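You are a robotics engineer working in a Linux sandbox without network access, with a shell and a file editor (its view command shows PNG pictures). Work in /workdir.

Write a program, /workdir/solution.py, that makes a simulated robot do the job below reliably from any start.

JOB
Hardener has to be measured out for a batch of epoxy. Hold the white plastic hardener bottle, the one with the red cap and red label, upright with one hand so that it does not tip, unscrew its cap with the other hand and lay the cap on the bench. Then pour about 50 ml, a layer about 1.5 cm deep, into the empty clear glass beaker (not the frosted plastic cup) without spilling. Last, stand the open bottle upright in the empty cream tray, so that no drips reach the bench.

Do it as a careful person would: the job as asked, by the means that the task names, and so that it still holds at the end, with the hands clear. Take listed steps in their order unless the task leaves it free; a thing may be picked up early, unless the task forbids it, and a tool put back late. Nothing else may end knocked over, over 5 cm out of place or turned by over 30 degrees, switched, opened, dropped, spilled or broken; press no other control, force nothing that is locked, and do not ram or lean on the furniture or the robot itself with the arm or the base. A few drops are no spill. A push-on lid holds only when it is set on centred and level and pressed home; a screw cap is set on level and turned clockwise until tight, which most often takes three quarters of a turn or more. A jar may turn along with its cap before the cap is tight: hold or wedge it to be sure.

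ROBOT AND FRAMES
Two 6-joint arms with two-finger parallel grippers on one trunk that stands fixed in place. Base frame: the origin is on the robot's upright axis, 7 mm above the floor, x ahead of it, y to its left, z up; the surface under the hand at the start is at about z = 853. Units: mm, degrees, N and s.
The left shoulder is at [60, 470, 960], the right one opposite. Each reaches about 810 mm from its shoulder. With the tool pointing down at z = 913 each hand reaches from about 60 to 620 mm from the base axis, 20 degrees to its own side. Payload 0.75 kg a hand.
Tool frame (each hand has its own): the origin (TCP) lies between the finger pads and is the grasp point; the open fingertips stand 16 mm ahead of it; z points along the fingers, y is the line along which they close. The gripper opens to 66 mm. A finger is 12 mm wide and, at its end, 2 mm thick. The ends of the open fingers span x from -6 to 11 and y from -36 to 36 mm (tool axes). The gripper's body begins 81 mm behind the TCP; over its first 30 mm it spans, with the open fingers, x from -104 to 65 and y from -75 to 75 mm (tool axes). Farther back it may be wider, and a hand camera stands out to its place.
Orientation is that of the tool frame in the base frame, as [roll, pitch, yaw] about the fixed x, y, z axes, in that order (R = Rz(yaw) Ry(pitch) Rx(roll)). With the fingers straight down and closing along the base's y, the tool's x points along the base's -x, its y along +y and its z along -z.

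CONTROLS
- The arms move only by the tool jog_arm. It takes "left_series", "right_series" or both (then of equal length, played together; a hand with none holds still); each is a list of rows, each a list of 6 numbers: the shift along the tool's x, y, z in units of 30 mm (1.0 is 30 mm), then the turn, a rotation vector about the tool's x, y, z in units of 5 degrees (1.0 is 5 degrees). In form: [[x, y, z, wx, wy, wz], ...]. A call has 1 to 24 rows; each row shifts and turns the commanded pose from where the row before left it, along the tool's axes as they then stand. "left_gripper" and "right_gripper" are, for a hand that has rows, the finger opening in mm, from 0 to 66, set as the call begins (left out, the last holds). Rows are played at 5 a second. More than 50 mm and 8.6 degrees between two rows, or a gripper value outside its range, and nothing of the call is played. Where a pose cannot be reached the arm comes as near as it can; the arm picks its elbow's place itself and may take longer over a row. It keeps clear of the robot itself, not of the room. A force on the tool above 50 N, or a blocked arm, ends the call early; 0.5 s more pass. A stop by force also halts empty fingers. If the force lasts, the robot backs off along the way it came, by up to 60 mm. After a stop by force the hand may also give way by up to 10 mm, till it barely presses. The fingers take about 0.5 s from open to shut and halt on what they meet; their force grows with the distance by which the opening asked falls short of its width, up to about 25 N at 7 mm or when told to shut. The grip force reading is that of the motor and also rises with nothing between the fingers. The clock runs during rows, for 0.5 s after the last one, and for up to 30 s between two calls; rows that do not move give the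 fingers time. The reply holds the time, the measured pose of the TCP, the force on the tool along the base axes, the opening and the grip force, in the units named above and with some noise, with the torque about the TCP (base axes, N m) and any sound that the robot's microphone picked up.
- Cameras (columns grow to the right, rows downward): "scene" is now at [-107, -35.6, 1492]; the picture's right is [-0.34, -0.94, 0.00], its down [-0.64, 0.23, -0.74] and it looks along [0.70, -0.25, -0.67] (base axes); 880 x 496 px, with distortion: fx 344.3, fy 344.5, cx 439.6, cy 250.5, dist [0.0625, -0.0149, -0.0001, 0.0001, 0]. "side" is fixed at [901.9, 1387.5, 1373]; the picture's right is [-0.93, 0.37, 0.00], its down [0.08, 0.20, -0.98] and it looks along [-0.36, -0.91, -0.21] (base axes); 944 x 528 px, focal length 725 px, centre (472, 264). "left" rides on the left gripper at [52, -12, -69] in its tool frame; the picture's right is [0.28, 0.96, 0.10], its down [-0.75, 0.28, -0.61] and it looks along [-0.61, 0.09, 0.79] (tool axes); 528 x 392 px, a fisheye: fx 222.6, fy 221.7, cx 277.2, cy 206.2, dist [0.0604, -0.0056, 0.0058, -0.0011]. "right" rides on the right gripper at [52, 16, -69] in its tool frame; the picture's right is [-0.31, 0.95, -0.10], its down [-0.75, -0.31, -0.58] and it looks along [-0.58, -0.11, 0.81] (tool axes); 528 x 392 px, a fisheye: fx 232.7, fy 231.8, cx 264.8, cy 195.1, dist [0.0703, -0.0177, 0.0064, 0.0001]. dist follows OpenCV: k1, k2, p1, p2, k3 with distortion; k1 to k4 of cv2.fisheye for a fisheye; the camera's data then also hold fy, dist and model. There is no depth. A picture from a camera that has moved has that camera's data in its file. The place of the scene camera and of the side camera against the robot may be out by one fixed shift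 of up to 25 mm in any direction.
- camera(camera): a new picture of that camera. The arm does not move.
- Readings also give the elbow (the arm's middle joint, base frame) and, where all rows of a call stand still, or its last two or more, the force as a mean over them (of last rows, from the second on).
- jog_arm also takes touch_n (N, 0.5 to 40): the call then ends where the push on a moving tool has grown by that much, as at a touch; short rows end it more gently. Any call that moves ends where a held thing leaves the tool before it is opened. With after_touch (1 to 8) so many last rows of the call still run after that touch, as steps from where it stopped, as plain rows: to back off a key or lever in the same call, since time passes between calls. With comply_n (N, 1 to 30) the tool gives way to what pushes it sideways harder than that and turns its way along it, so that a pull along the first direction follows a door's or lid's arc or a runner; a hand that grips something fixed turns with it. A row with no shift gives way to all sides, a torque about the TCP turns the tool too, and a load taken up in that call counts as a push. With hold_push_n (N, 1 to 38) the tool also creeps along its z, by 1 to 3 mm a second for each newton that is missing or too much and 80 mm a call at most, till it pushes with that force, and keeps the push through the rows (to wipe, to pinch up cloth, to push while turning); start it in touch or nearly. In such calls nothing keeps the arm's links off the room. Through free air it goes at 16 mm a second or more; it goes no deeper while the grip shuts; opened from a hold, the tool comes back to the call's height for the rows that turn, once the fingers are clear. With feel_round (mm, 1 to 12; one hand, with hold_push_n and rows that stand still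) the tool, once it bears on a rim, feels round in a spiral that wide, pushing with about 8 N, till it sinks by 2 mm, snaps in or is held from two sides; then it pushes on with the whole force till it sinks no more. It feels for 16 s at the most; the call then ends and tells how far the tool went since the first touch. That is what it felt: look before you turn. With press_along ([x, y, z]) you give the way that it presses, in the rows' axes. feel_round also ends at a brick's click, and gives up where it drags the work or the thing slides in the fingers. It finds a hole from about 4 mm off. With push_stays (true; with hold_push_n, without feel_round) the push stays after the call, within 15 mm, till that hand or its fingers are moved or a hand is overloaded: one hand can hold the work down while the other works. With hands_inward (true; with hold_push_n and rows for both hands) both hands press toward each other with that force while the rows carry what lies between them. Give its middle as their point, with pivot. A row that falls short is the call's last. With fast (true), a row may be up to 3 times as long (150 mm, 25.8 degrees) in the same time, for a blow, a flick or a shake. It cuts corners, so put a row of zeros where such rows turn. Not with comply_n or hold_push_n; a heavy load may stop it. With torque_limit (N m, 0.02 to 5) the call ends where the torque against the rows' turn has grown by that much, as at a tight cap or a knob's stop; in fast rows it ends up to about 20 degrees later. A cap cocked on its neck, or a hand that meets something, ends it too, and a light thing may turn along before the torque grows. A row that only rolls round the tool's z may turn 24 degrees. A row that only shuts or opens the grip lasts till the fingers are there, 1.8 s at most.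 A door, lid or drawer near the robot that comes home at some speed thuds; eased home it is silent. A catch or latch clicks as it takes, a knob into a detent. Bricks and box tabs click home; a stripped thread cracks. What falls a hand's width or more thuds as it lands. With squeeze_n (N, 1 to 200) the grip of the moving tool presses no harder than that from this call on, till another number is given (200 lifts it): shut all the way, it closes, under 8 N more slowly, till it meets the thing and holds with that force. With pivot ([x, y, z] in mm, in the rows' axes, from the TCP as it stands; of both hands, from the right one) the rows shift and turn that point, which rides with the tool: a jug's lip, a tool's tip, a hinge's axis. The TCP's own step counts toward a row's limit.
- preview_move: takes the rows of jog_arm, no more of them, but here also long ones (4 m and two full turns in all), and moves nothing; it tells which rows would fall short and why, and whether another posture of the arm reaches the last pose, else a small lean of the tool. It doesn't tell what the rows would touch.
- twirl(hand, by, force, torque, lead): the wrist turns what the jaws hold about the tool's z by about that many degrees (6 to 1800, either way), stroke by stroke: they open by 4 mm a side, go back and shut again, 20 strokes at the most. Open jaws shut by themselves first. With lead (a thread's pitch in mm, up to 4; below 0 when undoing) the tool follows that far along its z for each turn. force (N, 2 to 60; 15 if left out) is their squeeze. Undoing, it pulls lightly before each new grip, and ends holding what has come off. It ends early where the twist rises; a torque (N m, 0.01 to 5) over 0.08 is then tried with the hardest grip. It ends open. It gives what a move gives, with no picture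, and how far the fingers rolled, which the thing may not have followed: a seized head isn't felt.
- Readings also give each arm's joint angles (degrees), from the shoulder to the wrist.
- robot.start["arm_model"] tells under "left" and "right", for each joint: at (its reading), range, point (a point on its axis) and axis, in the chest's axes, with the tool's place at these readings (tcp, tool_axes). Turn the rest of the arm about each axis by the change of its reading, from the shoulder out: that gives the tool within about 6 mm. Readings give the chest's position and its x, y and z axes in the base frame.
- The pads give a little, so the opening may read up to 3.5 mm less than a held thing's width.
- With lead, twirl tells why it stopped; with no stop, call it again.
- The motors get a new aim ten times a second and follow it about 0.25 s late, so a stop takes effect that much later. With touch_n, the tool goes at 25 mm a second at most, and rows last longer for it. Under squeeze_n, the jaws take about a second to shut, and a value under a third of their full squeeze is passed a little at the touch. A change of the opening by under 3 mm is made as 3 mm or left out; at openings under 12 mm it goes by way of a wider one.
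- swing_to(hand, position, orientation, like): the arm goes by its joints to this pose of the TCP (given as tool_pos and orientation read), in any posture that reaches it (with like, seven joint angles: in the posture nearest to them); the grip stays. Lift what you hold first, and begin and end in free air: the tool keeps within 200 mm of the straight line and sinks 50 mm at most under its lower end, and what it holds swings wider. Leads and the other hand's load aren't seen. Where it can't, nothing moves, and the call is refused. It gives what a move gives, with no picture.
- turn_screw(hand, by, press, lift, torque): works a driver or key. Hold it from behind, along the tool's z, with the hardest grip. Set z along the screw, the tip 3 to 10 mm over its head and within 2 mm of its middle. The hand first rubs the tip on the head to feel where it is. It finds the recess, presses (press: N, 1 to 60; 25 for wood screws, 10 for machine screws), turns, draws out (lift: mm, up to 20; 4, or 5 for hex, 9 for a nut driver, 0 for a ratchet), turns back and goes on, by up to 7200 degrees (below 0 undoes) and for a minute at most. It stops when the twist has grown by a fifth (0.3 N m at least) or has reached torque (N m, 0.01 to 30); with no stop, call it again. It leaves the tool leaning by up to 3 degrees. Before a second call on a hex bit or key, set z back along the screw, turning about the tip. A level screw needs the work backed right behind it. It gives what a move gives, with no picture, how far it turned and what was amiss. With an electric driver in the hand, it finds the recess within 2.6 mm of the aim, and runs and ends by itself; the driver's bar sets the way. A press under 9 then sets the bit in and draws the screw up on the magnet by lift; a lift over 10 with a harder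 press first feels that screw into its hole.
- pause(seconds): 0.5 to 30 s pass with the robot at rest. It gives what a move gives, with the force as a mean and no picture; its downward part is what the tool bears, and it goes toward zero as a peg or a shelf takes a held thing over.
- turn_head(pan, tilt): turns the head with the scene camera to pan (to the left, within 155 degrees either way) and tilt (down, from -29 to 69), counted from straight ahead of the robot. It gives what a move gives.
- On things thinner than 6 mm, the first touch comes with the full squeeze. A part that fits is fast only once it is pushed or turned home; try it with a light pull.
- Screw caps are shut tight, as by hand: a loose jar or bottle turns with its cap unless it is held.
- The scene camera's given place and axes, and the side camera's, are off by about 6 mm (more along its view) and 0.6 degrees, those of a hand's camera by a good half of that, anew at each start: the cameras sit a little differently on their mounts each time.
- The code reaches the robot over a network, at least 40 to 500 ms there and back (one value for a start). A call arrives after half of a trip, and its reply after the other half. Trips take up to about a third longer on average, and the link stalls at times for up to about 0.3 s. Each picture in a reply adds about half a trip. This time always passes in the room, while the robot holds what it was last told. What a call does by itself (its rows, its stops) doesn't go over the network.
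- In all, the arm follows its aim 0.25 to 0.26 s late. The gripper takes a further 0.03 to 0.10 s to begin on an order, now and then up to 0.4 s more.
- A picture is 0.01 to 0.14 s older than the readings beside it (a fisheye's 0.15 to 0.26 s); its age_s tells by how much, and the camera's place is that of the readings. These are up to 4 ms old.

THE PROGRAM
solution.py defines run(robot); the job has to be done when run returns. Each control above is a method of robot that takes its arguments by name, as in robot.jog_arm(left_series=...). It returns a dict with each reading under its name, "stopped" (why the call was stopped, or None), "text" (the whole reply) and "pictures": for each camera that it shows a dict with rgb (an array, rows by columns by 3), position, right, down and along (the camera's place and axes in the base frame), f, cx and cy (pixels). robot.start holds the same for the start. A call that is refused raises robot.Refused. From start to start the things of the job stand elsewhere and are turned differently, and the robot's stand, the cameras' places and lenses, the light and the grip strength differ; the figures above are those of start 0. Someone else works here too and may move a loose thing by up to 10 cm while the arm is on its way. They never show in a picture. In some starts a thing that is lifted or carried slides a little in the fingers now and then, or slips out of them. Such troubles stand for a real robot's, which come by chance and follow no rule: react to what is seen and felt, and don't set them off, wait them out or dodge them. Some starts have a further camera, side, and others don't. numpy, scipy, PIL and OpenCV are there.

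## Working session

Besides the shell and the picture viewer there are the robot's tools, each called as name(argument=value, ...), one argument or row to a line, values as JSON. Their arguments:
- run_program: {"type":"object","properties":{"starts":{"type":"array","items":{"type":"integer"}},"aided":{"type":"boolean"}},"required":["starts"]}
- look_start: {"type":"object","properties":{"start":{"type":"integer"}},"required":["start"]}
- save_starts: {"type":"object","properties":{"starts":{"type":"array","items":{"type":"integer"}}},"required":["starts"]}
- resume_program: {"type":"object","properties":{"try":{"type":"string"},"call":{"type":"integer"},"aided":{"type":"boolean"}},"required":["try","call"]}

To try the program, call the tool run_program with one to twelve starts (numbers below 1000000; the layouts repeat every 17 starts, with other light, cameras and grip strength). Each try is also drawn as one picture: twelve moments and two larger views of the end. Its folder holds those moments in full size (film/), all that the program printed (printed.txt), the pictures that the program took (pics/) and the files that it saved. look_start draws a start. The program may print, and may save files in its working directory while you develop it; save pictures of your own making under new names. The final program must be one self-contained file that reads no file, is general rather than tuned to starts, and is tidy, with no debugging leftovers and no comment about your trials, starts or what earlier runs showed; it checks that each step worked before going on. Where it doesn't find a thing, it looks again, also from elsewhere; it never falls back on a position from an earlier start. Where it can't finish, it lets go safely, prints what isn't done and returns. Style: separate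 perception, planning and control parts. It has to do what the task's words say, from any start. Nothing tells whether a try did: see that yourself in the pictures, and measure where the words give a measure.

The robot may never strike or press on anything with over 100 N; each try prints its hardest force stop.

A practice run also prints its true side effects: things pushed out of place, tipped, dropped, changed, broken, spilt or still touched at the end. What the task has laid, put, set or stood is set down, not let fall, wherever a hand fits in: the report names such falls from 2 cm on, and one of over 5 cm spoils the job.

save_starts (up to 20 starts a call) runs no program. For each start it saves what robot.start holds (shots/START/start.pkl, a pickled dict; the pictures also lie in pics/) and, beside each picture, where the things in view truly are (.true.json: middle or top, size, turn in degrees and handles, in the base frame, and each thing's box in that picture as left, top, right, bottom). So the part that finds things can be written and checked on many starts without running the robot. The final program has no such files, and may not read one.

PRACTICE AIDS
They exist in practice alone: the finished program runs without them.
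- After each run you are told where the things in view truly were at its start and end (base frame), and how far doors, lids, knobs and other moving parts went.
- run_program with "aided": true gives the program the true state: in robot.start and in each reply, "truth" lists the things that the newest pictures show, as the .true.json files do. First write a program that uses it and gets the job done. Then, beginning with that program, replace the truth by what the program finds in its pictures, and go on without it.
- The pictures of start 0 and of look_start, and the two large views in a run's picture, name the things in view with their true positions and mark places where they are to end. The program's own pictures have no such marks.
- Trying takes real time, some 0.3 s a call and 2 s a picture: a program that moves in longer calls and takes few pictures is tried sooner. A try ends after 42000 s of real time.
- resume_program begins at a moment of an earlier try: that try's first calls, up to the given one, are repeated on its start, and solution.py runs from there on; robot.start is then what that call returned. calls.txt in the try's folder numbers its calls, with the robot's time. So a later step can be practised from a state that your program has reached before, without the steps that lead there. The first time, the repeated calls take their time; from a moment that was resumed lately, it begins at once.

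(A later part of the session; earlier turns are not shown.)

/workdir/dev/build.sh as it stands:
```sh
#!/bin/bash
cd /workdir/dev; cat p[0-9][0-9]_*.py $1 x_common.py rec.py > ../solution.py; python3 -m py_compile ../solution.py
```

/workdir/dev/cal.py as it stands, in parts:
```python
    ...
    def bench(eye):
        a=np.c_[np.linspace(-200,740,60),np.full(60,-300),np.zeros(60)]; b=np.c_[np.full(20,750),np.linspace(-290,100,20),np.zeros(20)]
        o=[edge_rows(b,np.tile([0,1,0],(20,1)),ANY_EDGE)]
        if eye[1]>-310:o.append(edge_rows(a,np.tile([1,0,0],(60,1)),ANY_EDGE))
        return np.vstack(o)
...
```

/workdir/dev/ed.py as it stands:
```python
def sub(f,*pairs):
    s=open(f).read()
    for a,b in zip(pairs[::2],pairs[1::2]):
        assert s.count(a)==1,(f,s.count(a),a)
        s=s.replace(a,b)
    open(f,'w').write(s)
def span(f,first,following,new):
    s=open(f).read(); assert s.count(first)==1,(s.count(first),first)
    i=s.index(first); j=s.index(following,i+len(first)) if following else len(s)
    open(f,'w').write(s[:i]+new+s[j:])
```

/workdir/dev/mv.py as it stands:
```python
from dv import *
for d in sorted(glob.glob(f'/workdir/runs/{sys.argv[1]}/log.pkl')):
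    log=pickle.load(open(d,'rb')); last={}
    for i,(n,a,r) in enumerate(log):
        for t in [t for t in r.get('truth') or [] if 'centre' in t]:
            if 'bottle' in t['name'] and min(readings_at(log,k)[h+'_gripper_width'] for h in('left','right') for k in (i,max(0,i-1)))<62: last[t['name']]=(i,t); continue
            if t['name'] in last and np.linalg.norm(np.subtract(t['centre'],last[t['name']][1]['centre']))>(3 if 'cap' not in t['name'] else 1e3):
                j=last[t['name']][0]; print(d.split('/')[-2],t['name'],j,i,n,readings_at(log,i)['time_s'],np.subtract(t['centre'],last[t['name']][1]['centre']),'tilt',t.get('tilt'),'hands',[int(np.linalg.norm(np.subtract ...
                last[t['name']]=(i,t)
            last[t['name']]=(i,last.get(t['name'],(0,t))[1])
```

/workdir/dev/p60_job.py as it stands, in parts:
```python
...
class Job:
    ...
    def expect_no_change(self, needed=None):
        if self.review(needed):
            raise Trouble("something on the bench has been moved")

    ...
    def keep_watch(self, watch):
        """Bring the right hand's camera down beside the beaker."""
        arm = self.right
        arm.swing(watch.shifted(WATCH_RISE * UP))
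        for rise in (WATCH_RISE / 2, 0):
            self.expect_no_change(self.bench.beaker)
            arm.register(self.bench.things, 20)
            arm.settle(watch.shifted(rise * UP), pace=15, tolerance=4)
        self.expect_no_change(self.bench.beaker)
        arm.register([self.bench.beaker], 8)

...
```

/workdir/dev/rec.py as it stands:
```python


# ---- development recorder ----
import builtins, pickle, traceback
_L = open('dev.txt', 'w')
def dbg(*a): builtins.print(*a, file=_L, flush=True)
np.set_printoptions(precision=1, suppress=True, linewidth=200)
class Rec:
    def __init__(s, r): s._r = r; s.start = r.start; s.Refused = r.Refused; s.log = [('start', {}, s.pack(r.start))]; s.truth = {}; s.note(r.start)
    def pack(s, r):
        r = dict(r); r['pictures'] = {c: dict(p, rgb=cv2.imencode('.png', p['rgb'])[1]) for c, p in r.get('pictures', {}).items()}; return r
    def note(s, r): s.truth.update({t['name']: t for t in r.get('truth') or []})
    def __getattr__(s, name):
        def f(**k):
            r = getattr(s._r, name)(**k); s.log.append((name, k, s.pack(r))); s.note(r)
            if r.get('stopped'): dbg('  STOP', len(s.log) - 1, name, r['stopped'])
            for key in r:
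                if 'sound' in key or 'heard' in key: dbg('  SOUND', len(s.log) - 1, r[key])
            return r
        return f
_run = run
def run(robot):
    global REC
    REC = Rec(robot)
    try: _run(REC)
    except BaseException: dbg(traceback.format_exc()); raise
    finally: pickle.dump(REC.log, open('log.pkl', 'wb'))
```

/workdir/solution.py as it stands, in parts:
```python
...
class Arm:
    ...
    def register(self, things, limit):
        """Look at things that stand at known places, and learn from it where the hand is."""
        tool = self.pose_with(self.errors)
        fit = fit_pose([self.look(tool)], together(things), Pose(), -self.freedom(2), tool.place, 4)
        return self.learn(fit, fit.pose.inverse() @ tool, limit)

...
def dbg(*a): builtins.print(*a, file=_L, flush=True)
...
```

```bash
cd /workdir/dev; python3 - <<'E'
from ed import *
sub('p60_job.py','''        self.expect_no_change(self.bench.beaker)
        arm.register([self.bench.beaker], 8)
''','''        self.expect_no_change(self.bench.beaker)
''')
E
cat > final.sh <<'E'
#!/bin/bash
cd /workdir/dev; cat p[0-9][0-9]_*.py | grep -v '^ *dbg(' > ../solution.py; python3 -m py_compile ../solution.py; grep -n "dbg\|truth\|REC" ../solution.py
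E
chmod +x final.sh; cat t4.py; (time python3 t4.py 2>&1 | grep -v "search\|  plan" | cut -c1-200) 2>&1 | tail -60
```

```text
from dv import *
import dv
msgs=[]
dv.dbg=lambda *a: msgs.append(a)
S=[int(a) for a in sys.argv[1:]] or range(19,36)
def setq(rig,arm,pose):
    q=arm.joints_for(pose); p=arm.kinematics.pose(q); h=arm.hand
    rig.readings=dict(rig.readings); rig.readings[h+'_tool_pos']=p.place; rig.readings[h+'_orientation']=Rotation.from_matrix(p.axes).as_euler('xyz',degrees=True); rig.readings[h+'_joint angles']=np.insert(q*arm.kinematics.signs,2,0)
for s in S:
    log=load(f'00[89]_start{s}'); T=all_truth(log); t0=time.time(); msgs.clear()
    class Rb:
        Refused=KeyError
        start=log[0][2]
        def camera(camera): return log[4+['scene','left','right'].index(camera)][2]
    J=Job(Rb); L,R,B,P=J.left,J.right,J.bench,J.planner
    J.rig.picture=Rb.start['pictures'].get
    for a in (L,R): a.calibrate_camera()
    del J.rig.picture
    J.rig.readings=log[3][2]; v=J.look(); B.discover(v); J.chart(v)
    for a in (L,R): a.register(B.things,60)
    reg=[(m[2],m[4].round().tolist(),m[-1]) for m in msgs if m[0]=='  learn']; msgs.clear()
    try:
        out=''
        w=P.workplace(); out+=f'move {(w-B.bottle.pose.place)[:2]}'
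        if w is not B.bottle.pose.place:
            g=P.fetching(w); out+=f' dip {90-angle_between(g[0].z,-UP):.0f}'; setq(J.rig,R,g[0]); R.load,R.held=B.bottle,g[0].inverse()@B.bottle.pose; c=cheapest([P.route(R,g[1])],'x'); B.bottle.pose=Pose(w); B._room=None
        g=P.hold(); setq(J.rig,L,g); L.load=B.bottle; L.held=held=g.inverse()@B.bottle.pose; out+=f' hold {bearing(g.z)-P.outward(L,w):.0f}'
        u=P.unscrewing(); u=rolled(u,-90); R.load=B.cap; R.held=hc=u.inverse()@Pose(w+136*UP); setq(J.rig,R,u.shifted(33*UP))
        c=P.resting(R); B.cap.pose=c[-1]@hc; B._gaps=None; out+=f' cap {(B.cap.pose.place-w)[:2].round()}'; P.retrieving(); setq(J.rig,R,PARKED['right'])
        c,wa=P.pouring(); k=B.beaker.pose.place; out+=f' pour hd {bearing(c[-1].z):.0f} h {c[1].place[2]-c[0].place[2]:.0f} z {c[-1].place[2]-k[2]-94-75:.0f} watch {bearing(wa.z):.0f} {90-angle_between(wa.z,-UP):.0f} {np.linalg.norm((wa.place-k)[:2]):.0f}'
        setq(J.rig,L,c[-1]); B.bottle.pose=None; c=P.resting(L,124); out+=f' aside {c[-1].place[:2].round()}'; c=P.tray_route(); out+=f' tray hd {bearing(c[-1].z):.0f} {B.tray.pose.inward((c[-1]@held).place)[:2].round()}'
        o=P.lookout(c); out+=f' look {bearing(o.z):.0f} {np.linalg.norm((o.place-B.tray.pose.place)[:2]):.0f}'
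    except Trouble as e: out+=' TROUBLE '+str(e)
    print(s,[(r[0],float(r[2])) for r in reg],out,[float(m[2]) for m in msgs if m[0]=='  plan'],round(time.time()-t0),flush=True)
19 [(0.62, 1.6), (0.59, 1.1)] move [-40.  20.] dip 90 hold 10 cap [-120. -140.] pour hd -28 h 125 z 51 watch 38 50 110 aside [355. 260.] tray hd 16 [0. 0.] look 51 360 [4.6, 0.0, 0.6, 0.2, 5.6, 2.0, 5
20 [(0.42, 1.9), (0.39, 0.7)] move [-80. -60.] dip 70 hold 10 cap [  40. -140.] pour hd -80 h 30 z 51 watch 68 50 110 aside [311. 388.] tray hd -60 [30. -0.] look 58 320 [5.1, 1.9, 0.7, 0.1, 2.4, 1.5,
21 [(0.4, 1.7), (0.56, 2.3)] move [0. 0.] hold 10 cap [   0. -160.] pour hd -65 h 75 z 51 watch 55 50 110 aside [361. 276.] tray hd -10 [0. 0.] look 47 320 [0.2, 0.2, 5.3, 1.6, 5.3, 14.4, 4.6, 4.4, 2.
22 [(0.59, 0.9), (0.49, 2.3)] move [-40.   0.] dip 80 hold 10 cap [ -20. -160.] pour hd -33 h 75 z 51 watch 51 50 110 aside [502. 303.] tray hd -18 [30. -0.] look 47 360 [4.7, 0.7, 0.6, 0.3, 4.4, 1.6,
23 [(0.67, 1.1), (0.52, 1.4)] move [-100.  -20.] dip 70 hold 10 cap [  20. -140.] pour hd -68 h 30 z 50 watch 54 50 110 aside [495. 341.] tray hd -66 [0. 0.] look 45 360 [5.2, 1.6, 0.7, 0.1, 4.9, 1.4,
24 [(0.66, 1.6), (0.41, 1.0)] move [0. 0.] hold 0 cap [ -80. -120.] pour hd -73 h 30 z 51 watch 63 50 110 aside [298. 382.] tray hd -0 [0. 0.] look 64 360 [1.4, 0.1, 2.4, 2.0, 5.6, 14.5, 2.5, 4.4, 2.6
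25 [(0.35, 2.1), (0.47, 1.8)] move [0. 0.] hold -10 cap [ -20. -140.] pour hd -86 h 30 z 51 watch 61 50 110 aside [346. 337.] tray hd -54 [0. 0.] look 49 280 [0.1, 0.1, 2.7, 1.4, 4.6, 14.8, 2.5, 4.4, 
26 [(0.53, 1.4), (0.51, 1.4)] move [ -40. -100.] dip 70 hold 10 cap [ 100. -100.] pour hd -80 h 30 z 51 watch 41 50 110 aside [429. 281.] tray hd 1 [0. 0.] look 49 440 [5.2, 1.3, 0.6, 0.2, 3.7, 1.4, 4
27 [(0.48, 1.3), (0.5, 0.9)] move [-120.  120.] dip 90 hold 10 cap [  -0. -140.] pour hd -32 h 75 z 50 watch 29 50 110 aside [653.  74.] tray hd -1 [0. 0.] look 57 240 [5.9, 0.1, 0.6, 0.2, 3.6, 1.4, 4
28 [(0.37, 1.6), (0.5, 1.6)] move [0. 0.] hold -10 cap [  20. -140.] pour hd -49 h 30 z 51 watch 45 40 110 aside [501. 405.] tray hd -70 [0. 0.] look 46 360 [0.2, 0.2, 3.5, 1.4, 4.7, 13.2, 2.8, 5.3, 2
29 [(0.54, 1.3), (0.51, 1.2)] move [-80. -80.] dip 70 hold 10 cap [  20. -140.] pour hd -81 h 75 z 51 watch 39 50 110 aside [360. 239.] tray hd -0 [0. 0.] look 45 320 [5.2, 1.3, 0.6, 0.1, 3.3, 1.4, 4.
30 [(0.47, 1.6), (0.56, 1.8)] move [0. 0.] hold 10 cap [   0. -140.] pour hd -26 h 75 z 51 watch 60 50 110 aside [344. 320.] tray hd -90 [0. 0.] look 48 240 [0.3, 0.3, 2.4, 1.4, 4.7, 14.0, 2.8, 4.4, 2
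31 [(0.34, 2.5), (0.58, 0.9)] move [0. 0.] hold -10 cap [  20. -140.] pour hd -52 h 75 z 51 watch 52 50 110 aside [403. 299.] tray hd -34 [30.  0.] look 54 360 [0.2, 0.1, 4.0, 1.4, 4.8, 13.6, 3.8, 4.4
32 [(0.71, 1.0), (0.45, 1.3)] move [-60. -20.] dip 80 hold 10 cap [  20. -140.] pour hd -37 h 75 z 51 watch 64 50 110 aside [357. 359.] tray hd 17 [15.  0.] look 45 320 [4.7, 0.9, 0.7, 0.1, 2.4, 1.4, 
33 [(0.49, 1.3), (0.47, 1.3)] move [0. 0.] hold 10 cap [  20. -140.] pour hd -65 h 30 z 51 watch 70 50 110 aside [309. 429.] tray hd 21 [0. 0.] look 49 320 [0.1, 0.1, 2.8, 1.4, 4.7, 14.2, 2.4, 4.4, 2.
34 [(0.43, 1.2), (0.45, 3.2)] move [0. 0.] hold 10 cap [  20. -140.] pour hd -59 h 30 z 51 watch 47 50 110 aside [419. 364.] tray hd -79 [0. 0.] look 48 200 [0.1, 0.1, 2.9, 1.4, 4.7, 13.8, 2.7, 4.6, 2
35 [(0.64, 1.7), (0.5, 2.2)] move [0. 0.] hold 10 cap [ -20. -140.] pour hd -73 h 30 z 51 watch 61 50 110 aside [342. 352.] tray hd -27 [0. 0.] look 50 360 [2.0, 0.3, 4.3, 1.6, 6.4, 14.2, 3.4, 4.4, 2.

real	3m35.397s
user	4m21.214s
sys	0m1.560s
```

```bash
cd /workdir/dev; ./build.sh
```

```text
(no output)
```

run_program(
  starts=[53,54,55,56,57,58,59,60,61,62,63,64],
  aided=true,
)

```text
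start 53: the program ran to its end; ended at 276 s after 244 calls; force stops 1, the hardest at 50 N; side effects: none; picture: runs/013_start53/film.png
truly, at the start (base frame, mm): hardener bottle middle [451.0, -203.0, 926.0], turned -164.0 degrees; resin bench top [535.0, 417.0, 852.0], turned -87.0 degrees; lab beaker middle [447.0, 41.0, 899.0], turned -115.0 degrees; finished tray middle [610.0, 219.0, 862.0], turned 103.0 degrees; hardener bottle cap middle [451.0, -203.0, 995.0], turned -164.0 degrees; fresh carbon cartridge middle [539.0, -260.0, 917.0], turned -72.0 degrees; sponge middle [520.0, -44.0, 866.0]; measuring cup middle [599.0, -189.0, 890.0], turned -112.0 degrees; airbrush cup middle [601.0, 64.0, 866.0], turned -80.0 degrees; brass nozzle block middle [589.0, -30.0, 866.0], turned -99.0 degrees
truly, at the end (base frame, mm): hardener bottle middle [612.0, 230.0, 930.0], turned -106.0 degrees; resin bench top [535.0, 417.0, 852.0], turned -87.0 degrees; lab beaker middle [447.0, 41.0, 899.0], turned -115.0 degrees; finished tray middle [610.0, 219.0, 862.0], turned 103.0 degrees; hardener bottle cap middle [369.0, -344.0, 860.0], turned 4.0 degrees; serpent print middle [524.0, 437.0, 881.0], turned -87.0 degrees; fresh carbon cartridge middle [539.0, -260.0, 917.0], turned -72.0 degrees; mushroom print middle [553.0, 364.0, 876.0], turned -70.0 degrees; robot print middle [540.0, 537.0, 880.0], turned -57.0 degrees; print drawer middle [387.0, 456.0, 716.0], slid to 0.0 (shut 0.0, open 330.0); curing box door middle [680.0, 365.0, 1036.0], turned to 0.0 degrees (shut 0.0, open 110.0); owl print middle [536.0, 617.0, 882.0], turned -87.0 degrees
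truly, parts that move: print drawer slides from 0 (shut) to 330 (open) mm: 0 at the start, 0 to 0 on the way, 0 at the end; curing box door turns from 0 (shut) to 110 (open) degrees: 0 at the start, 0 to 0 on the way, 0 at the end; glove drawer slides from 0 (shut) to 330 (open) mm: 0 at the start, 0 to 0 on the way, 0 at the end; fume filter door turns from 0 (shut) to 110 (open) degrees: 0 at the start, 0 to 0 on the way, 0 at the end; ultrasonic cleaner start key slides from 0 (shut) to 3 (open) mm: -0 at the start, -0 to -0 on the way, -0 at the end; fume filter speed dial turns from 0 (shut) to 120 (open) degrees: 0 at the start, 0 to 0 on the way, 0 at the end; ultrasonic cleaner power switch turns from -12 (shut) to 12 (open) degrees: -12 at the start, -12 to -12 on the way, -12 at the end; ultrasonic cleaner lid turns from 0 (shut) to 100 (open) degrees: -0 at the start, -0 to -0 on the way, -0 at the end
Setback: the left hand was stopped: stopped in row 6 (left hand): the force on the tool passed its limit at 50 N (the readings are from after the stop); the commanded pose is now the measured one
Done. The hardener stands 15.2 mm deep.

start 54: the program ran to its end; ended at 321 s after 275 calls; force stops 0; side effects: none; picture: runs/013_start54/film.png
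truly, at the start (base frame, mm): hardener bottle middle [413.0, -43.0, 944.0], turned 101.0 degrees; resin bench top [532.0, 417.0, 870.0], turned -89.0 degrees; lab beaker middle [310.0, 155.0, 917.0], turned -30.0 degrees; finished tray middle [486.0, 191.0, 880.0], turned -59.0 degrees; hardener bottle cap middle [413.0, -43.0, 1014.0], turned 147.0 degrees; fresh carbon cartridge middle [549.0, -283.0, 935.0], turned -89.0 degrees; brass nozzle block middle [532.0, 21.0, 884.0], turned -111.0 degrees; serpent print middle [470.0, 436.0, 899.0], turned -61.0 degrees; mushroom print middle [571.0, 326.0, 894.0], turned 19.0 degrees; sponge middle [502.0, -43.0, 884.0]; curing box door middle [675.0, 361.0, 1054.0], turned to 0.0 degrees (shut 0.0, open 110.0); airbrush cup middle [620.0, 60.0, 884.0], turned -135.0 degrees
truly, at the end (base frame, mm): hardener bottle middle [473.0, 217.0, 948.0], turned 90.0 degrees; resin bench top [532.0, 417.0, 870.0], turned -89.0 degrees; lab beaker middle [310.0, 155.0, 917.0], turned -30.0 degrees; finished tray middle [487.0, 191.0, 880.0], turned -59.0 degrees; hardener bottle cap middle [389.0, -263.0, 878.0], turned -50.0 degrees; serpent print middle [470.0, 436.0, 899.0], turned -61.0 degrees; fresh carbon cartridge middle [549.0, -283.0, 935.0], turned -89.0 degrees; robot print middle [541.0, 537.0, 898.0], turned -59.0 degrees; mushroom print middle [571.0, 326.0, 894.0], turned 19.0 degrees; print drawer middle [385.0, 461.0, 735.0], slid to 0.0 (shut 0.0, open 330.0); owl print middle [540.0, 617.0, 900.0], turned -89.0 degrees; curing box door middle [675.0, 361.0, 1054.0], turned to 0.0 degrees (shut 0.0, open 110.0); measuring cup middle [537.0, -143.0, 908.0], turned -89.0 degrees
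truly, parts that move: curing box door turns from 0 (shut) to 110 (open) degrees: 0 at the start, 0 to 0 on the way, 0 at the end; print drawer slides from 0 (shut) to 330 (open) mm: 0 at the start, 0 to 0 on the way, 0 at the end; glove drawer slides from 0 (shut) to 330 (open) mm: 0 at the start, 0 to 0 on the way, 0 at the end; fume filter door turns from 0 (shut) to 110 (open) degrees: 0 at the start, 0 to 0 on the way, 0 at the end; ultrasonic cleaner start key slides from 0 (shut) to 3 (open) mm: -0 at the start, -0 to -0 on the way, -0 at the end; fume filter speed dial turns from 0 (shut) to 120 (open) degrees: 0 at the start, 0 to 0 on the way, 0 at the end; ultrasonic cleaner power switch turns from -12 (shut) to 12 (open) degrees: -12 at the start, -12 to -12 on the way, -12 at the end; curing box power switch turns from -12 (shut) to 12 (open) degrees: -12 at the start, -12 to -12 on the way, -12 at the end
Done. The hardener stands 15.0 mm deep.

start 55: the program ran to its end; ended at 279 s after 232 calls; force stops 0; side effects: none; picture: runs/013_start55/film.png
truly, at the start (base frame, mm): hardener bottle middle [392.0, -156.0, 932.0], turned -50.0 degrees; resin bench top [562.0, 376.0, 858.0], turned -92.0 degrees; lab beaker middle [426.0, 84.0, 906.0], turned -149.0 degrees; finished tray middle [606.0, 149.0, 868.0], turned -80.0 degrees; hardener bottle cap middle [392.0, -156.0, 1002.0], turned -50.0 degrees; fresh carbon cartridge middle [542.0, -323.0, 923.0], turned -92.0 degrees; sponge middle [507.0, -82.0, 872.0]; measuring cup middle [583.0, -216.0, 896.0], turned -42.0 degrees
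truly, at the end (base frame, mm): hardener bottle middle [609.0, 152.0, 936.0], turned -7.0 degrees; resin bench top [562.0, 376.0, 858.0], turned -92.0 degrees; lab beaker middle [426.0, 84.0, 906.0], turned -149.0 degrees; finished tray middle [606.0, 149.0, 868.0], turned -80.0 degrees; hardener bottle cap middle [390.0, -315.0, 866.0], turned 108.0 degrees; fresh carbon cartridge middle [542.0, -323.0, 923.0], turned -92.0 degrees; serpent print middle [552.0, 397.0, 887.0], turned -92.0 degrees; mushroom print middle [561.0, 292.0, 882.0], turned -49.0 degrees; robot print middle [577.0, 496.0, 886.0], turned -62.0 degrees; print drawer middle [417.0, 427.0, 723.0], slid to 0.0 (shut 0.0, open 330.0); owl print middle [580.0, 576.0, 888.0], turned -92.0 degrees; measuring cup middle [583.0, -216.0, 896.0], turned -42.0 degrees
truly, parts that move: print drawer slides from 0 (shut) to 330 (open) mm: 0 at the start, 0 to 0 on the way, 0 at the end; glove drawer slides from 0 (shut) to 330 (open) mm: 0 at the start, 0 to 0 on the way, 0 at the end; fume filter door turns from 0 (shut) to 110 (open) degrees: 0 at the start, 0 to 0 on the way, 0 at the end; ultrasonic cleaner start key slides from 0 (shut) to 3 (open) mm: -0 at the start, -0 to -0 on the way, -0 at the end; fume filter speed dial turns from 0 (shut) to 120 (open) degrees: 0 at the start, 0 to 0 on the way, 0 at the end; ultrasonic cleaner power switch turns from -12 (shut) to 12 (open) degrees: -12 at the start, -12 to -12 on the way, -12 at the end; ultrasonic cleaner lid turns from 0 (shut) to 100 (open) degrees: -0 at the start, -0 to -0 on the way, -0 at the end; curing box power switch turns from -12 (shut) to 12 (open) degrees: -12 at the start, -12 to -12 on the way, -12 at the end
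Done. The hardener stands 14.8 mm deep.

start 56: the program ran to its end; ended at 376 s after 253 calls; force stops 0; side effects: none; picture: runs/013_start56/film.png
truly, at the start (base frame, mm): hardener bottle middle [479.0, -168.0, 926.0], turned 171.0 degrees; resin bench top [565.0, 399.0, 852.0], turned -85.0 degrees; lab beaker middle [482.0, 65.0, 899.0], turned -53.0 degrees; finished tray middle [640.0, 161.0, 862.0], turned 172.0 degrees; hardener bottle cap middle [479.0, -168.0, 996.0], turned -117.0 degrees; fresh carbon cartridge middle [591.0, -309.0, 917.0], turned -108.0 degrees; sponge middle [566.0, -62.0, 866.0]; airbrush cup middle [598.0, 61.0, 866.0], turned -32.0 degrees; measuring cup middle [643.0, -135.0, 889.0], turned -119.0 degrees; brass nozzle block middle [618.0, 2.0, 866.0], turned -143.0 degrees
truly, at the end (base frame, mm): hardener bottle middle [612.0, 166.0, 930.0], turned -156.0 degrees; resin bench top [565.0, 399.0, 852.0], turned -85.0 degrees; lab beaker middle [482.0, 65.0, 899.0], turned -53.0 degrees; finished tray middle [640.0, 161.0, 862.0], turned 172.0 degrees; hardener bottle cap middle [444.0, -308.0, 860.0], turned 1.0 degrees; serpent print middle [554.0, 418.0, 881.0], turned -85.0 degrees; fresh carbon cartridge middle [591.0, -309.0, 917.0], turned -108.0 degrees; robot print middle [566.0, 519.0, 880.0], turned -55.0 degrees; mushroom print middle [593.0, 309.0, 876.0], turned -33.0 degrees; print drawer middle [416.0, 432.0, 716.0], slid to 0.0 (shut 0.0, open 330.0); owl print middle [559.0, 599.0, 882.0], turned -85.0 degrees
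truly, parts that move: print drawer slides from 0 (shut) to 330 (open) mm: 0 at the start, 0 to 0 on the way, 0 at the end; fume filter door turns from 0 (shut) to 110 (open) degrees: 0 at the start, 0 to 0 on the way, 0 at the end; glove drawer slides from 0 (shut) to 330 (open) mm: 0 at the start, 0 to 0 on the way, 0 at the end; fume filter speed dial turns from 0 (shut) to 120 (open) degrees: 0 at the start, 0 to 0 on the way, 0 at the end; ultrasonic cleaner start key slides from 0 (shut) to 3 (open) mm: -0 at the start, -0 to -0 on the way, -0 at the end; ultrasonic cleaner power switch turns from -12 (shut) to 12 (open) degrees: -12 at the start, -12 to -12 on the way, -12 at the end; ultrasonic cleaner lid turns from 0 (shut) to 100 (open) degrees: -0 at the start, -0 to -0 on the way, -0 at the end; curing box power switch turns from -12 (shut) to 12 (open) degrees: -12 at the start, -12 to -12 on the way, -12 at the end
Done. The hardener stands 14.2 mm deep.

start 57: the program ran to its end; ended at 319 s after 233 calls; force stops 0; side effects: none; picture: runs/013_start57/film.png
truly, at the start (base frame, mm): hardener bottle middle [501.0, -118.0, 931.0], turned 148.0 degrees; resin bench top [697.0, 419.0, 857.0], turned -97.0 degrees; lab beaker middle [488.0, 124.0, 905.0], turned 136.0 degrees; finished tray middle [671.0, 157.0, 867.0], turned 162.0 degrees; hardener bottle cap middle [501.0, -118.0, 1001.0], turned -160.0 degrees
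truly, at the end (base frame, mm): hardener bottle middle [673.0, 162.0, 935.0], turned 152.0 degrees; resin bench top [697.0, 419.0, 857.0], turned -97.0 degrees; lab beaker middle [488.0, 124.0, 905.0], turned 136.0 degrees; finished tray middle [671.0, 157.0, 867.0], turned 162.0 degrees; hardener bottle cap middle [423.0, -300.0, 865.0], turned 3.0 degrees; fresh carbon cartridge middle [626.0, -278.0, 922.0], turned -97.0 degrees
truly, parts that move: fume filter door turns from 0 (shut) to 110 (open) degrees: 0 at the start, 0 to 0 on the way, 0 at the end; glove drawer slides from 0 (shut) to 330 (open) mm: 0 at the start, 0 to 0 on the way, 0 at the end; fume filter speed dial turns from 0 (shut) to 120 (open) degrees: 0 at the start, 0 to 0 on the way, 0 at the end; ultrasonic cleaner start key slides from 0 (shut) to 3 (open) mm: -0 at the start, -0 to -0 on the way, -0 at the end; ultrasonic cleaner power switch turns from -12 (shut) to 12 (open) degrees: -12 at the start, -12 to -12 on the way, -12 at the end; curing box power switch turns from -12 (shut) to 12 (open) degrees: -12 at the start, -12 to -12 on the way, -12 at the end; curing box door turns from 0 (shut) to 110 (open) degrees: 0 at the start, 0 to 0 on the way, 0 at the end; ultrasonic cleaner lid turns from 0 (shut) to 100 (open) degrees: -0 at the start, -0 to -0 on the way, -0 at the end
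Done. The hardener stands 13.8 mm deep.

start 58: the program ran to its end; ended at 271 s after 228 calls; force stops 0; side effects: none; picture: runs/013_start58/film.png
truly, at the start (base frame, mm): hardener bottle middle [390.0, -102.0, 928.0], turned -154.0 degrees; resin bench top [552.0, 542.0, 854.0], turned -88.0 degrees; lab beaker middle [379.0, 163.0, 901.0], turned -62.0 degrees; finished tray middle [452.0, 309.0, 864.0], turned 99.0 degrees; hardener bottle cap middle [390.0, -102.0, 998.0], turned -81.0 degrees; sponge middle [535.0, 81.0, 868.0]; measuring cup middle [607.0, -10.0, 891.0], turned -113.0 degrees
truly, at the end (base frame, mm): hardener bottle middle [453.0, 312.0, 932.0], turned -94.0 degrees; resin bench top [552.0, 542.0, 854.0], turned -88.0 degrees; lab beaker middle [379.0, 163.0, 901.0], turned -62.0 degrees; finished tray middle [452.0, 309.0, 864.0], turned 99.0 degrees; hardener bottle cap middle [311.0, -224.0, 862.0], turned 53.0 degrees; mushroom print middle [566.0, 456.0, 877.0], turned -30.0 degrees; serpent print middle [542.0, 562.0, 883.0], turned -88.0 degrees
truly, parts that move: glove drawer slides from 0 (shut) to 330 (open) mm: 0 at the start, 0 to 0 on the way, 0 at the end; fume filter door turns from 0 (shut) to 110 (open) degrees: 0 at the start, 0 to 0 on the way, 0 at the end; fume filter speed dial turns from 0 (shut) to 120 (open) degrees: 0 at the start, 0 to 0 on the way, 0 at the end; ultrasonic cleaner start key slides from 0 (shut) to 3 (open) mm: -0 at the start, -0 to -0 on the way, -0 at the end; ultrasonic cleaner power switch turns from -12 (shut) to 12 (open) degrees: -12 at the start, -12 to -12 on the way, -12 at the end; ultrasonic cleaner lid turns from 0 (shut) to 100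 (open) degrees: -0 at the start, -0 to -0 on the way, -0 at the end; curing box power switch turns from -12 (shut) to 12 (open) degrees: -12 at the start, -12 to -12 on the way, -12 at the end; curing box start key slides from 0 (shut) to 3 (open) mm: -0 at the start, -0 to -0 on the way, -0 at the end
Done. The hardener stands 14.2 mm deep.

start 59: the program ran to its end; ended at 171 s after 116 calls; force stops 0; side effects: beaker was pushed out of place; hardener bottle was dropped, not set down; picture: runs/013_start59/film.png
truly, at the start (base frame, mm): hardener bottle middle [295.0, -196.0, 930.0], turned -178.0 degrees; lab beaker middle [398.0, 119.0, 903.0], turned 0.0 degrees; finished tray middle [583.0, 107.0, 866.0], turned -41.0 degrees; hardener bottle cap middle [295.0, -196.0, 999.0], turned -178.0 degrees; measuring cup middle [540.0, -208.0, 893.0], turned -93.0 degrees; sponge middle [512.0, -106.0, 870.0]; fresh carbon cartridge middle [542.0, -349.0, 921.0], turned -93.0 degrees; serpent print middle [529.0, 333.0, 885.0], turned -67.0 degrees; robot print middle [591.0, 470.0, 884.0], turned -63.0 degrees; owl print middle [596.0, 550.0, 886.0], turned -93.0 degrees; brass nozzle block middle [595.0, -100.0, 870.0], turned -52.0 degrees; airbrush cup middle [571.0, -10.0, 870.0], turned -100.0 degrees; mushroom print middle [587.0, 275.0, 879.0], turned -39.0 degrees
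truly, at the end (base frame, mm): hardener bottle middle [429.0, 191.0, 930.0], turned -132.0 degrees; resin bench top [574.0, 351.0, 856.0], turned -93.0 degrees; lab beaker middle [410.0, 264.0, 903.0], turned 27.0 degrees; finished tray middle [583.0, 107.0, 866.0], turned -41.0 degrees; hardener bottle cap middle [310.0, -337.0, 864.0], turned -5.0 degrees; fresh carbon cartridge middle [542.0, -349.0, 921.0], turned -93.0 degrees; serpent print middle [529.0, 333.0, 885.0], turned -67.0 degrees; measuring cup middle [540.0, -208.0, 893.0], turned -93.0 degrees; robot print middle [591.0, 470.0, 884.0], turned -63.0 degrees; mushroom print middle [587.0, 275.0, 879.0], turned -39.0 degrees
truly, parts that move: print drawer slides from 0 (shut) to 330 (open) mm: 0 at the start, 0 to 0 on the way, 0 at the end; glove drawer slides from 0 (shut) to 330 (open) mm: 0 at the start, 0 to 0 on the way, 0 at the end; fume filter speed dial turns from 0 (shut) to 120 (open) degrees: 0 at the start, 0 to 0 on the way, 0 at the end; fume filter door turns from 0 (shut) to 110 (open) degrees: 0 at the start, 0 to 0 on the way, 0 at the end; curing box door turns from 0 (shut) to 110 (open) degrees: 0 at the start, 0 to 0 on the way, 0 at the end; curing box power switch turns from -12 (shut) to 12 (open) degrees: -12 at the start, -12 to -12 on the way, -12 at the end; curing box start key slides from 0 (shut) to 3 (open) mm: -0 at the start, -0 to -0 on the way, -0 at the end; ultrasonic cleaner power switch turns from -12 (shut) to 12 (open) degrees: -12 at the start, -12 to -12 on the way, -12 at the end
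Setback: the bottle has slipped out
Setback: there is no free way to hold the bottle
Setback: there is no free way to hold the bottle
Setback: there is no free way to hold the bottle
Setback: there is no free way to hold the bottle
Setback: there is no free way to hold the bottle
Setback: there is no free way to hold the bottle
Setback: there is no free way to hold the bottle
Not done: the 50 ml are not poured; the bottle does not stand in the tray. The hardener stands 0.0 mm deep.

start 60: the program ran to its end; ended at 295 s after 263 calls; force stops 0; side effects: none; picture: runs/013_start60/film.png
truly, at the start (base frame, mm): hardener bottle middle [416.0, -67.0, 937.0], turned 111.0 degrees; resin bench top [602.0, 459.0, 863.0], turned -84.0 degrees; lab beaker middle [395.0, 35.0, 911.0], turned 13.0 degrees; finished tray middle [677.0, 244.0, 873.0], turned -89.0 degrees; hardener bottle cap middle [416.0, -67.0, 1007.0], turned 111.0 degrees; measuring cup middle [620.0, -77.0, 901.0], turned -57.0 degrees
truly, at the end (base frame, mm): hardener bottle middle [677.0, 249.0, 941.0], turned 158.0 degrees; resin bench top [602.0, 459.0, 863.0], turned -84.0 degrees; lab beaker middle [395.0, 35.0, 911.0], turned 13.0 degrees; finished tray middle [677.0, 244.0, 873.0], turned -89.0 degrees; hardener bottle cap middle [437.0, -283.0, 871.0], turned -95.0 degrees; serpent print middle [590.0, 478.0, 892.0], turned -84.0 degrees
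truly, parts that move: glove drawer slides from 0 (shut) to 330 (open) mm: 0 at the start, 0 to 0 on the way, 0 at the end; fume filter door turns from 0 (shut) to 110 (open) degrees: 0 at the start, 0 to 0 on the way, 0 at the end; ultrasonic cleaner power switch turns from -12 (shut) to 12 (open) degrees: -12 at the start, -12 to -12 on the way, -12 at the end; ultrasonic cleaner start key slides from 0 (shut) to 3 (open) mm: -0 at the start, -0 to -0 on the way, -0 at the end; curing box power switch turns from -12 (shut) to 12 (open) degrees: -12 at the start, -12 to -12 on the way, -12 at the end; curing box door turns from 0 (shut) to 110 (open) degrees: 0 at the start, 0 to 0 on the way, 0 at the end; curing box start key slides from 0 (shut) to 3 (open) mm: -0 at the start, -0 to -0 on the way, -0 at the end; ultrasonic cleaner lid turns from 0 (shut) to 100 (open) degrees: -0 at the start, -0 to -0 on the way, -0 at the end
Done. The hardener stands 14.0 mm deep.

start 61: the program ran to its end; ended at 366 s after 327 calls; force stops 0; side effects: none; picture: runs/013_start61/film.png
truly, at the start (base frame, mm): hardener bottle middle [503.0, -299.0, 937.0], turned 107.0 degrees; resin bench top [582.0, 357.0, 863.0], turned -87.0 degrees; lab beaker middle [484.0, -59.0, 910.0], turned 51.0 degrees; finished tray middle [457.0, 135.0, 873.0], turned -89.0 degrees; hardener bottle cap middle [503.0, -299.0, 1006.0], turned 107.0 degrees; robot print middle [585.0, 478.0, 891.0], turned -57.0 degrees; serpent print middle [571.0, 377.0, 892.0], turned -87.0 degrees; owl print middle [581.0, 558.0, 893.0], turned -87.0 degrees; sponge middle [573.0, -104.0, 877.0]; tower print middle [568.0, 689.0, 895.0], turned -7.0 degrees
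truly, at the end (base frame, mm): hardener bottle middle [458.0, 137.0, 941.0], turned -158.0 degrees; resin bench top [582.0, 357.0, 863.0], turned -87.0 degrees; lab beaker middle [484.0, -59.0, 910.0], turned 51.0 degrees; finished tray middle [457.0, 135.0, 873.0], turned -89.0 degrees; hardener bottle cap middle [366.0, -355.0, 871.0], turned -78.0 degrees; serpent print middle [571.0, 377.0, 892.0], turned -87.0 degrees; robot print middle [585.0, 478.0, 891.0], turned -57.0 degrees; fresh carbon cartridge middle [628.0, -397.0, 928.0], turned -85.0 degrees; owl print middle [581.0, 558.0, 893.0], turned -87.0 degrees; print drawer middle [433.0, 394.0, 727.0], slid to 0.0 (shut 0.0, open 330.0)
truly, parts that move: print drawer slides from 0 (shut) to 330 (open) mm: 0 at the start, 0 to 0 on the way, 0 at the end; fume filter door turns from 0 (shut) to 110 (open) degrees: 0 at the start, 0 to 0 on the way, 0 at the end; glove drawer slides from 0 (shut) to 330 (open) mm: 0 at the start, 0 to 0 on the way, 0 at the end; fume filter speed dial turns from 0 (shut) to 120 (open) degrees: 0 at the start, 0 to 0 on the way, 0 at the end; ultrasonic cleaner start key slides from 0 (shut) to 3 (open) mm: -0 at the start, -0 to -0 on the way, -0 at the end; ultrasonic cleaner power switch turns from -12 (shut) to 12 (open) degrees: -12 at the start, -12 to -12 on the way, -12 at the end; ultrasonic cleaner lid turns from 0 (shut) to 100 (open) degrees: -0 at the start, -0 to -0 on the way, -0 at the end; curing box power switch turns from -12 (shut) to 12 (open) degrees: -12 at the start, -12 to -12 on the way, -12 at the end
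Setback: the right hand was stopped: stopped in row 5 (right hand): the held thing left the tool; the commanded pose is now the measured one
Setback: the right hand was stopped: stopped in row 10 (right hand): the held thing left the tool; the commanded pose is now the measured one
Setback: the right hand was stopped: stopped in row 9 (right hand): the held thing left the tool; the commanded pose is now the measured one
Setback: swing_to was refused: it found no way there; nothing moved
Done. The hardener stands 13.8 mm deep.

start 62: the program ran to its end; ended at 272 s after 206 calls; force stops 0; side effects: none; picture: runs/013_start62/film.png
truly, at the start (base frame, mm): hardener bottle middle [403.0, -152.0, 940.0], turned -148.0 degrees; resin bench top [599.0, 359.0, 866.0], turned -83.0 degrees; lab beaker middle [437.0, 168.0, 913.0], turned 97.0 degrees; finished tray middle [654.0, 136.0, 876.0], turned -11.0 degrees; hardener bottle cap middle [403.0, -152.0, 1009.0], turned -148.0 degrees; robot print middle [595.0, 480.0, 893.0], turned -53.0 degrees; mushroom print middle [569.0, 340.0, 889.0], turned -74.0 degrees; owl print middle [586.0, 559.0, 896.0], turned -83.0 degrees; tower print middle [565.0, 690.0, 898.0], turned -3.0 degrees; serpent print middle [648.0, 408.0, 895.0], turned -25.0 degrees
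truly, at the end (base frame, mm): hardener bottle middle [656.0, 139.0, 944.0], turned -145.0 degrees; resin bench top [599.0, 359.0, 866.0], turned -83.0 degrees; lab beaker middle [437.0, 168.0, 913.0], turned 97.0 degrees; finished tray middle [654.0, 136.0, 876.0], turned -11.0 degrees; hardener bottle cap middle [422.0, -291.0, 874.0], turned 15.0 degrees; mushroom print middle [569.0, 340.0, 889.0], turned -74.0 degrees; robot print middle [595.0, 480.0, 893.0], turned -53.0 degrees; print drawer middle [449.0, 387.0, 730.0], slid to 0.0 (shut 0.0, open 330.0); owl print middle [586.0, 559.0, 896.0], turned -83.0 degrees
truly, parts that move: print drawer slides from 0 (shut) to 330 (open) mm: 0 at the start, 0 to 0 on the way, 0 at the end; glove drawer slides from 0 (shut) to 330 (open) mm: 0 at the start, 0 to 0 on the way, 0 at the end; ultrasonic cleaner start key slides from 0 (shut) to 3 (open) mm: -0 at the start, -0 to -0 on the way, -0 at the end; fume filter door turns from 0 (shut) to 110 (open) degrees: 0 at the start, 0 to 0 on the way, 0 at the end; fume filter speed dial turns from 0 (shut) to 120 (open) degrees: 0 at the start, 0 to 0 on the way, 0 at the end; curing box door turns from 0 (shut) to 110 (open) degrees: 0 at the start, 0 to 0 on the way, 0 at the end; curing box power switch turns from -12 (shut) to 12 (open) degrees: -12 at the start, -12 to -12 on the way, -12 at the end; curing box start key slides from 0 (shut) to 3 (open) mm: -0 at the start, -0 to -0 on the way, -0 at the end
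Done. The hardener stands 14.0 mm deep.

start 63: the program ran to its end; ended at 309 s after 258 calls; force stops 0; side effects: none; picture: runs/013_start63/film.png
truly, at the start (base frame, mm): hardener bottle middle [455.0, -71.0, 925.0], turned 87.0 degrees; resin bench top [590.0, 327.0, 851.0], turned -84.0 degrees; lab beaker middle [429.0, 24.0, 898.0], turned -105.0 degrees; finished tray middle [654.0, 129.0, 861.0], turned 101.0 degrees; hardener bottle cap middle [455.0, -71.0, 994.0], turned 87.0 degrees; sponge middle [606.0, -134.0, 865.0]; mushroom print middle [551.0, 274.0, 875.0], turned -2.0 degrees; measuring cup middle [651.0, -230.0, 888.0], turned -84.0 degrees
truly, at the end (base frame, mm): hardener bottle middle [659.0, 134.0, 929.0], turned 151.0 degrees; resin bench top [590.0, 327.0, 851.0], turned -84.0 degrees; lab beaker middle [429.0, 24.0, 898.0], turned -105.0 degrees; finished tray middle [654.0, 129.0, 861.0], turned 101.0 degrees; hardener bottle cap middle [395.0, -287.0, 859.0], turned -110.0 degrees; mushroom print middle [551.0, 274.0, 875.0], turned -2.0 degrees; serpent print middle [578.0, 346.0, 880.0], turned -84.0 degrees; robot print middle [587.0, 447.0, 879.0], turned -54.0 degrees; owl print middle [578.0, 527.0, 881.0], turned -84.0 degrees
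truly, parts that move: glove drawer slides from 0 (shut) to 330 (open) mm: 0 at the start, 0 to 0 on the way, 0 at the end; ultrasonic cleaner start key slides from 0 (shut) to 3 (open) mm: -0 at the start, -0 to -0 on the way, -0 at the end; ultrasonic cleaner power switch turns from -12 (shut) to 12 (open) degrees: -12 at the start, -12 to -12 on the way, -12 at the end; curing box power switch turns from -12 (shut) to 12 (open) degrees: -12 at the start, -12 to -12 on the way, -12 at the end; fume filter speed dial turns from 0 (shut) to 120 (open) degrees: 0 at the start, 0 to 0 on the way, 0 at the end; curing box door turns from 0 (shut) to 110 (open) degrees: 0 at the start, 0 to 0 on the way, 0 at the end; curing box start key slides from 0 (shut) to 3 (open) mm: -0 at the start, -0 to -0 on the way, -0 at the end; ultrasonic cleaner lid turns from 0 (shut) to 100 (open) degrees: -0 at the start, -0 to -0 on the way, -0 at the end
Done. The hardener stands 13.5 mm deep.

start 64: the program ran to its end; ended at 325 s after 222 calls; force stops 0; side effects: none; picture: runs/013_start64/film.png
truly, at the start (base frame, mm): hardener bottle middle [327.0, -195.0, 941.0], turned -163.0 degrees; resin bench top [552.0, 343.0, 867.0], turned -91.0 degrees; lab beaker middle [390.0, 119.0, 914.0], turned -159.0 degrees; finished tray middle [538.0, 64.0, 877.0], turned -174.0 degrees; hardener bottle cap middle [327.0, -195.0, 1011.0], turned -146.0 degrees; serpent print middle [501.0, 384.0, 896.0], turned -75.0 degrees; measuring cup middle [541.0, -217.0, 905.0], turned -91.0 degrees; sponge middle [508.0, -116.0, 881.0]; robot print middle [564.0, 462.0, 895.0], turned -61.0 degrees; fresh carbon cartridge middle [548.0, -357.0, 932.0], turned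 -91.0 degrees; owl print middle [566.0, 543.0, 897.0], turned -91.0 degrees; mushroom print middle [506.0, 261.0, 891.0], turned -59.0 degrees; brass nozzle block middle [600.0, -104.0, 881.0], turned -56.0 degrees; curing box door middle [693.0, 282.0, 1051.0], turned to 0.0 degrees (shut 0.0, open 110.0); airbrush cup middle [574.0, -28.0, 881.0], turned -91.0 degrees
truly, at the end (base frame, mm): hardener bottle middle [540.0, 66.0, 945.0], turned -173.0 degrees; resin bench top [552.0, 343.0, 867.0], turned -91.0 degrees; lab beaker middle [390.0, 119.0, 914.0], turned -159.0 degrees; finished tray middle [538.0, 64.0, 877.0], turned -174.0 degrees; hardener bottle cap middle [286.0, -341.0, 875.0], turned 19.0 degrees; fresh carbon cartridge middle [548.0, -357.0, 932.0], turned -91.0 degrees; serpent print middle [501.0, 384.0, 896.0], turned -75.0 degrees; mushroom print middle [506.0, 261.0, 891.0], turned -59.0 degrees; robot print middle [564.0, 462.0, 895.0], turned -61.0 degrees; measuring cup middle [541.0, -217.0, 905.0], turned -91.0 degrees; owl print middle [566.0, 543.0, 897.0], turned -91.0 degrees; print drawer middle [406.0, 391.0, 731.0], slid to 0.0 (shut 0.0, open 330.0)
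truly, parts that move: curing box door turns from 0 (shut) to 110 (open) degrees: 0 at the start, 0 to 0 on the way, 0 at the end; print drawer slides from 0 (shut) to 330 (open) mm: 0 at the start, 0 to 0 on the way, 0 at the end; glove drawer slides from 0 (shut) to 330 (open) mm: 0 at the start, 0 to 0 on the way, 0 at the end; ultrasonic cleaner start key slides from 0 (shut) to 3 (open) mm: -0 at the start, -0 to -0 on the way, -0 at the end; fume filter speed dial turns from 0 (shut) to 120 (open) degrees: 0 at the start, 0 to 0 on the way, 0 at the end; fume filter door turns from 0 (shut) to 110 (open) degrees: 0 at the start, 0 to 0 on the way, 0 at the end; curing box power switch turns from -12 (shut) to 12 (open) degrees: -12 at the start, -12 to -12 on the way, -12 at the end; ultrasonic cleaner power switch turns from -12 (shut) to 12 (open) degrees: -12 at the start, -12 to -12 on the way, -12 at the end
Done. The hardener stands 15.2 mm deep.
```

```bash
cd /workdir/dev; ./lg 013_start59 | head -70; python3 mv.py '013_start*'
```

```text
# None
 learn left 0.21 moved [-1. -7.4 -6.7] [ 1.4 -1.2 1.7] chi 1.5
 learn right 0.47 moved [ 4.2 -0.5 2.3] [ 3.2 -0.8 2.7] chi 1.7
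# STATE 8 t=6 | T b [295 -196 930] yaw -178 tilt 0 foot 856 cap [295 -196 999] -178 0
 plan to work on the bottle 0.1
 plan to hold the bottle 0.1
 learn left 0.79 moved [6.5 6.2 3.3] [-1.9 4.1 3.8] chi 1.8
 learn left 0.72 moved [-4.1 -8.5 -2.4] [-1. -0.1 -1.2] chi 1.9
 learn left 0.78 moved [-0.3 0.2 -0.4] [ 0.1 0.2 -0.1] chi 0.8
 learn left 0.76 moved [ 0.1 -0.6 0.2] [ 0.1 -0. 0. ] chi 0.5
 learn left 0.71 moved [ 0.1 -0.7 0.3] [ 0. -0. -0.] chi 0.6
 inspect bottle 0.68 tcp in thing [ 2.7 -4.4 82.8] axis [-56.4 0.1 -10.1] slid [-0.1 0.5 0.3] 0
held 55.7 | T b [296 -197 930] yaw -178 tilt 0 foot 856 cap [296 -197 999] -178 0
 plan to the cap 4
 learn right 0.63 moved [0.8 1.6 0.3] [ 0.3 0.1 -0.3] chi 0.9
 learn right 0.72 moved [0.4 0.5 0.6] [-0.2 0.1 -0. ] chi 0.8
 learn right 0.73 moved [-0.3 -0.2 -0.1] [ 0. -0.3 -0. ] chi 0.4
 learn right 0.75 moved [ 0.2 -0. -0.3] [-0.1 0.2 0. ] chi 0.4
 stroke 33.6 | T b [296 -197 930] yaw -178 tilt 0 foot 856 cap [296 -197 1000] -89 0
 stroke 34.3 | T b [296 -197 930] yaw -178 tilt 0 foot 856 cap [296 -196 1001] 0 0
 stroke 33.8 | T b [296 -197 930] yaw -178 tilt 0 foot 856 cap [296 -196 1002] 90 0
 stroke 34.3 | T b [296 -197 930] yaw -178 tilt 0 foot 856 cap [296 -196 1002] -179 0
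 stroke 33.6 | T b [296 -197 930] yaw -177 tilt 0 foot 856 cap [296 -196 1002] -88 0
 stroke 34.3 | T b [296 -197 930] yaw -177 tilt 0 foot 856 cap [296 -196 1002] 2 0
 inspect bottle 0.68 tcp in thing [ 2.7 -4.8 82.7] axis [-56.4 -0. -10.3] slid [-0. -0.4 -0.1] 0.2
lift [-0.5 1.7 35.4] [0.4 0.2 0.1] 34.3 | T b [296 -197 930] yaw -177 tilt 0 foot 856 cap [295 -195 1038] 2 0
# STATE 68 t=99.6
 plan to put the cap down 1.5
 plan to carry the cap 3.6
 inspect cap 0.8 tcp in thing [-0.3 -0.1 17.2] axis [ 0.4 -0. -57.3] slid [-0.3 -0.1 3.2] 0.6
carried [ 317.1 -338.8 1026.1] [ 1.3 -0.7 0.1] [ 29.3 -13. 107.4 -3.5 86.8 -116. ] | T b [296 -197 930] yaw -177 tilt 0 foot 856 cap [312 -338 1036] -6 1
set down cap [ 316.6 -339. 854.2] | T b [296 -197 930] yaw -177 tilt 0 foot 856 cap [310 -337 864] -5 0
left cap [ 312. -339.3 854.2] | T b [296 -197 930] yaw -177 tilt 0 foot 856 cap [310 -337 864] -5 0
# STATE 87 t=129.5
 plan to the beaker 2.7
 plan to watch the beaker 4.4
SETBACK 92 the bottle has slipped out | T b [435 184 989] yaw -131 tilt 1 foot 915 cap [310 -337 864] -5 0
# STATE 91 t=142.3
 plan to hold the bottle inf
SETBACK 97 there is no free way to hold the bottle | T b [429 191 930] yaw -132 tilt 0 foot 856 cap [310 -337 864] -5 0
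# STATE 96 t=148.4
 plan to hold the bottle inf
SETBACK 100 there is no free way to hold the bottle | T b [429 191 930] yaw -132 tilt 0 foot 856 cap [310 -337 864] -5 0
# STATE 99 t=152
 plan to hold the bottle inf
SETBACK 103 there is no free way to hold the bottle | T b [429 191 930] yaw -132 tilt 0 foot 856 cap [310 -337 864] -5 0
# STATE 102 t=155
 plan to hold the bottle inf
SETBACK 106 there is no free way to hold the bottle | T b [429 191 930] yaw -132 tilt 0 foot 856 cap [310 -337 864] -5 0
# STATE 105 t=157.9
 plan to hold the bottle inf
SETBACK 109 there is no free way to hold the bottle | T b [429 191 930] yaw -132 tilt 0 foot 856 cap [310 -337 864] -5 0
# STATE 108 t=161.2
 plan to hold the bottle inf
SETBACK 112 there is no free way to hold the bottle | T b [429 191 930] yaw -132 tilt 0 foot 856 cap [310 -337 864] -5 0
# STATE 111 t=164.5
 plan to hold the bottle inf
SETBACK 115 there is no free way to hold the bottle | T b [429 191 930] yaw -132 tilt 0 foot 856 cap [310 -337 864] -5 0
# STATE 114 t=167.8
013_start59 lab beaker 89 90 jog_arm 140.0 [12. 52.  0.] tilt 0 hands [350, 157, 586, 586]
013_start59 lab beaker 90 91 jog_arm 142.3 [ 6. 76.  0.] tilt 0 hands [171, 171, 635, 635]
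013_start59 lab beaker 91 92 jog_arm 144.0 [-6. 17.  0.] tilt 0 hands [184, 185, 706, 706]
```

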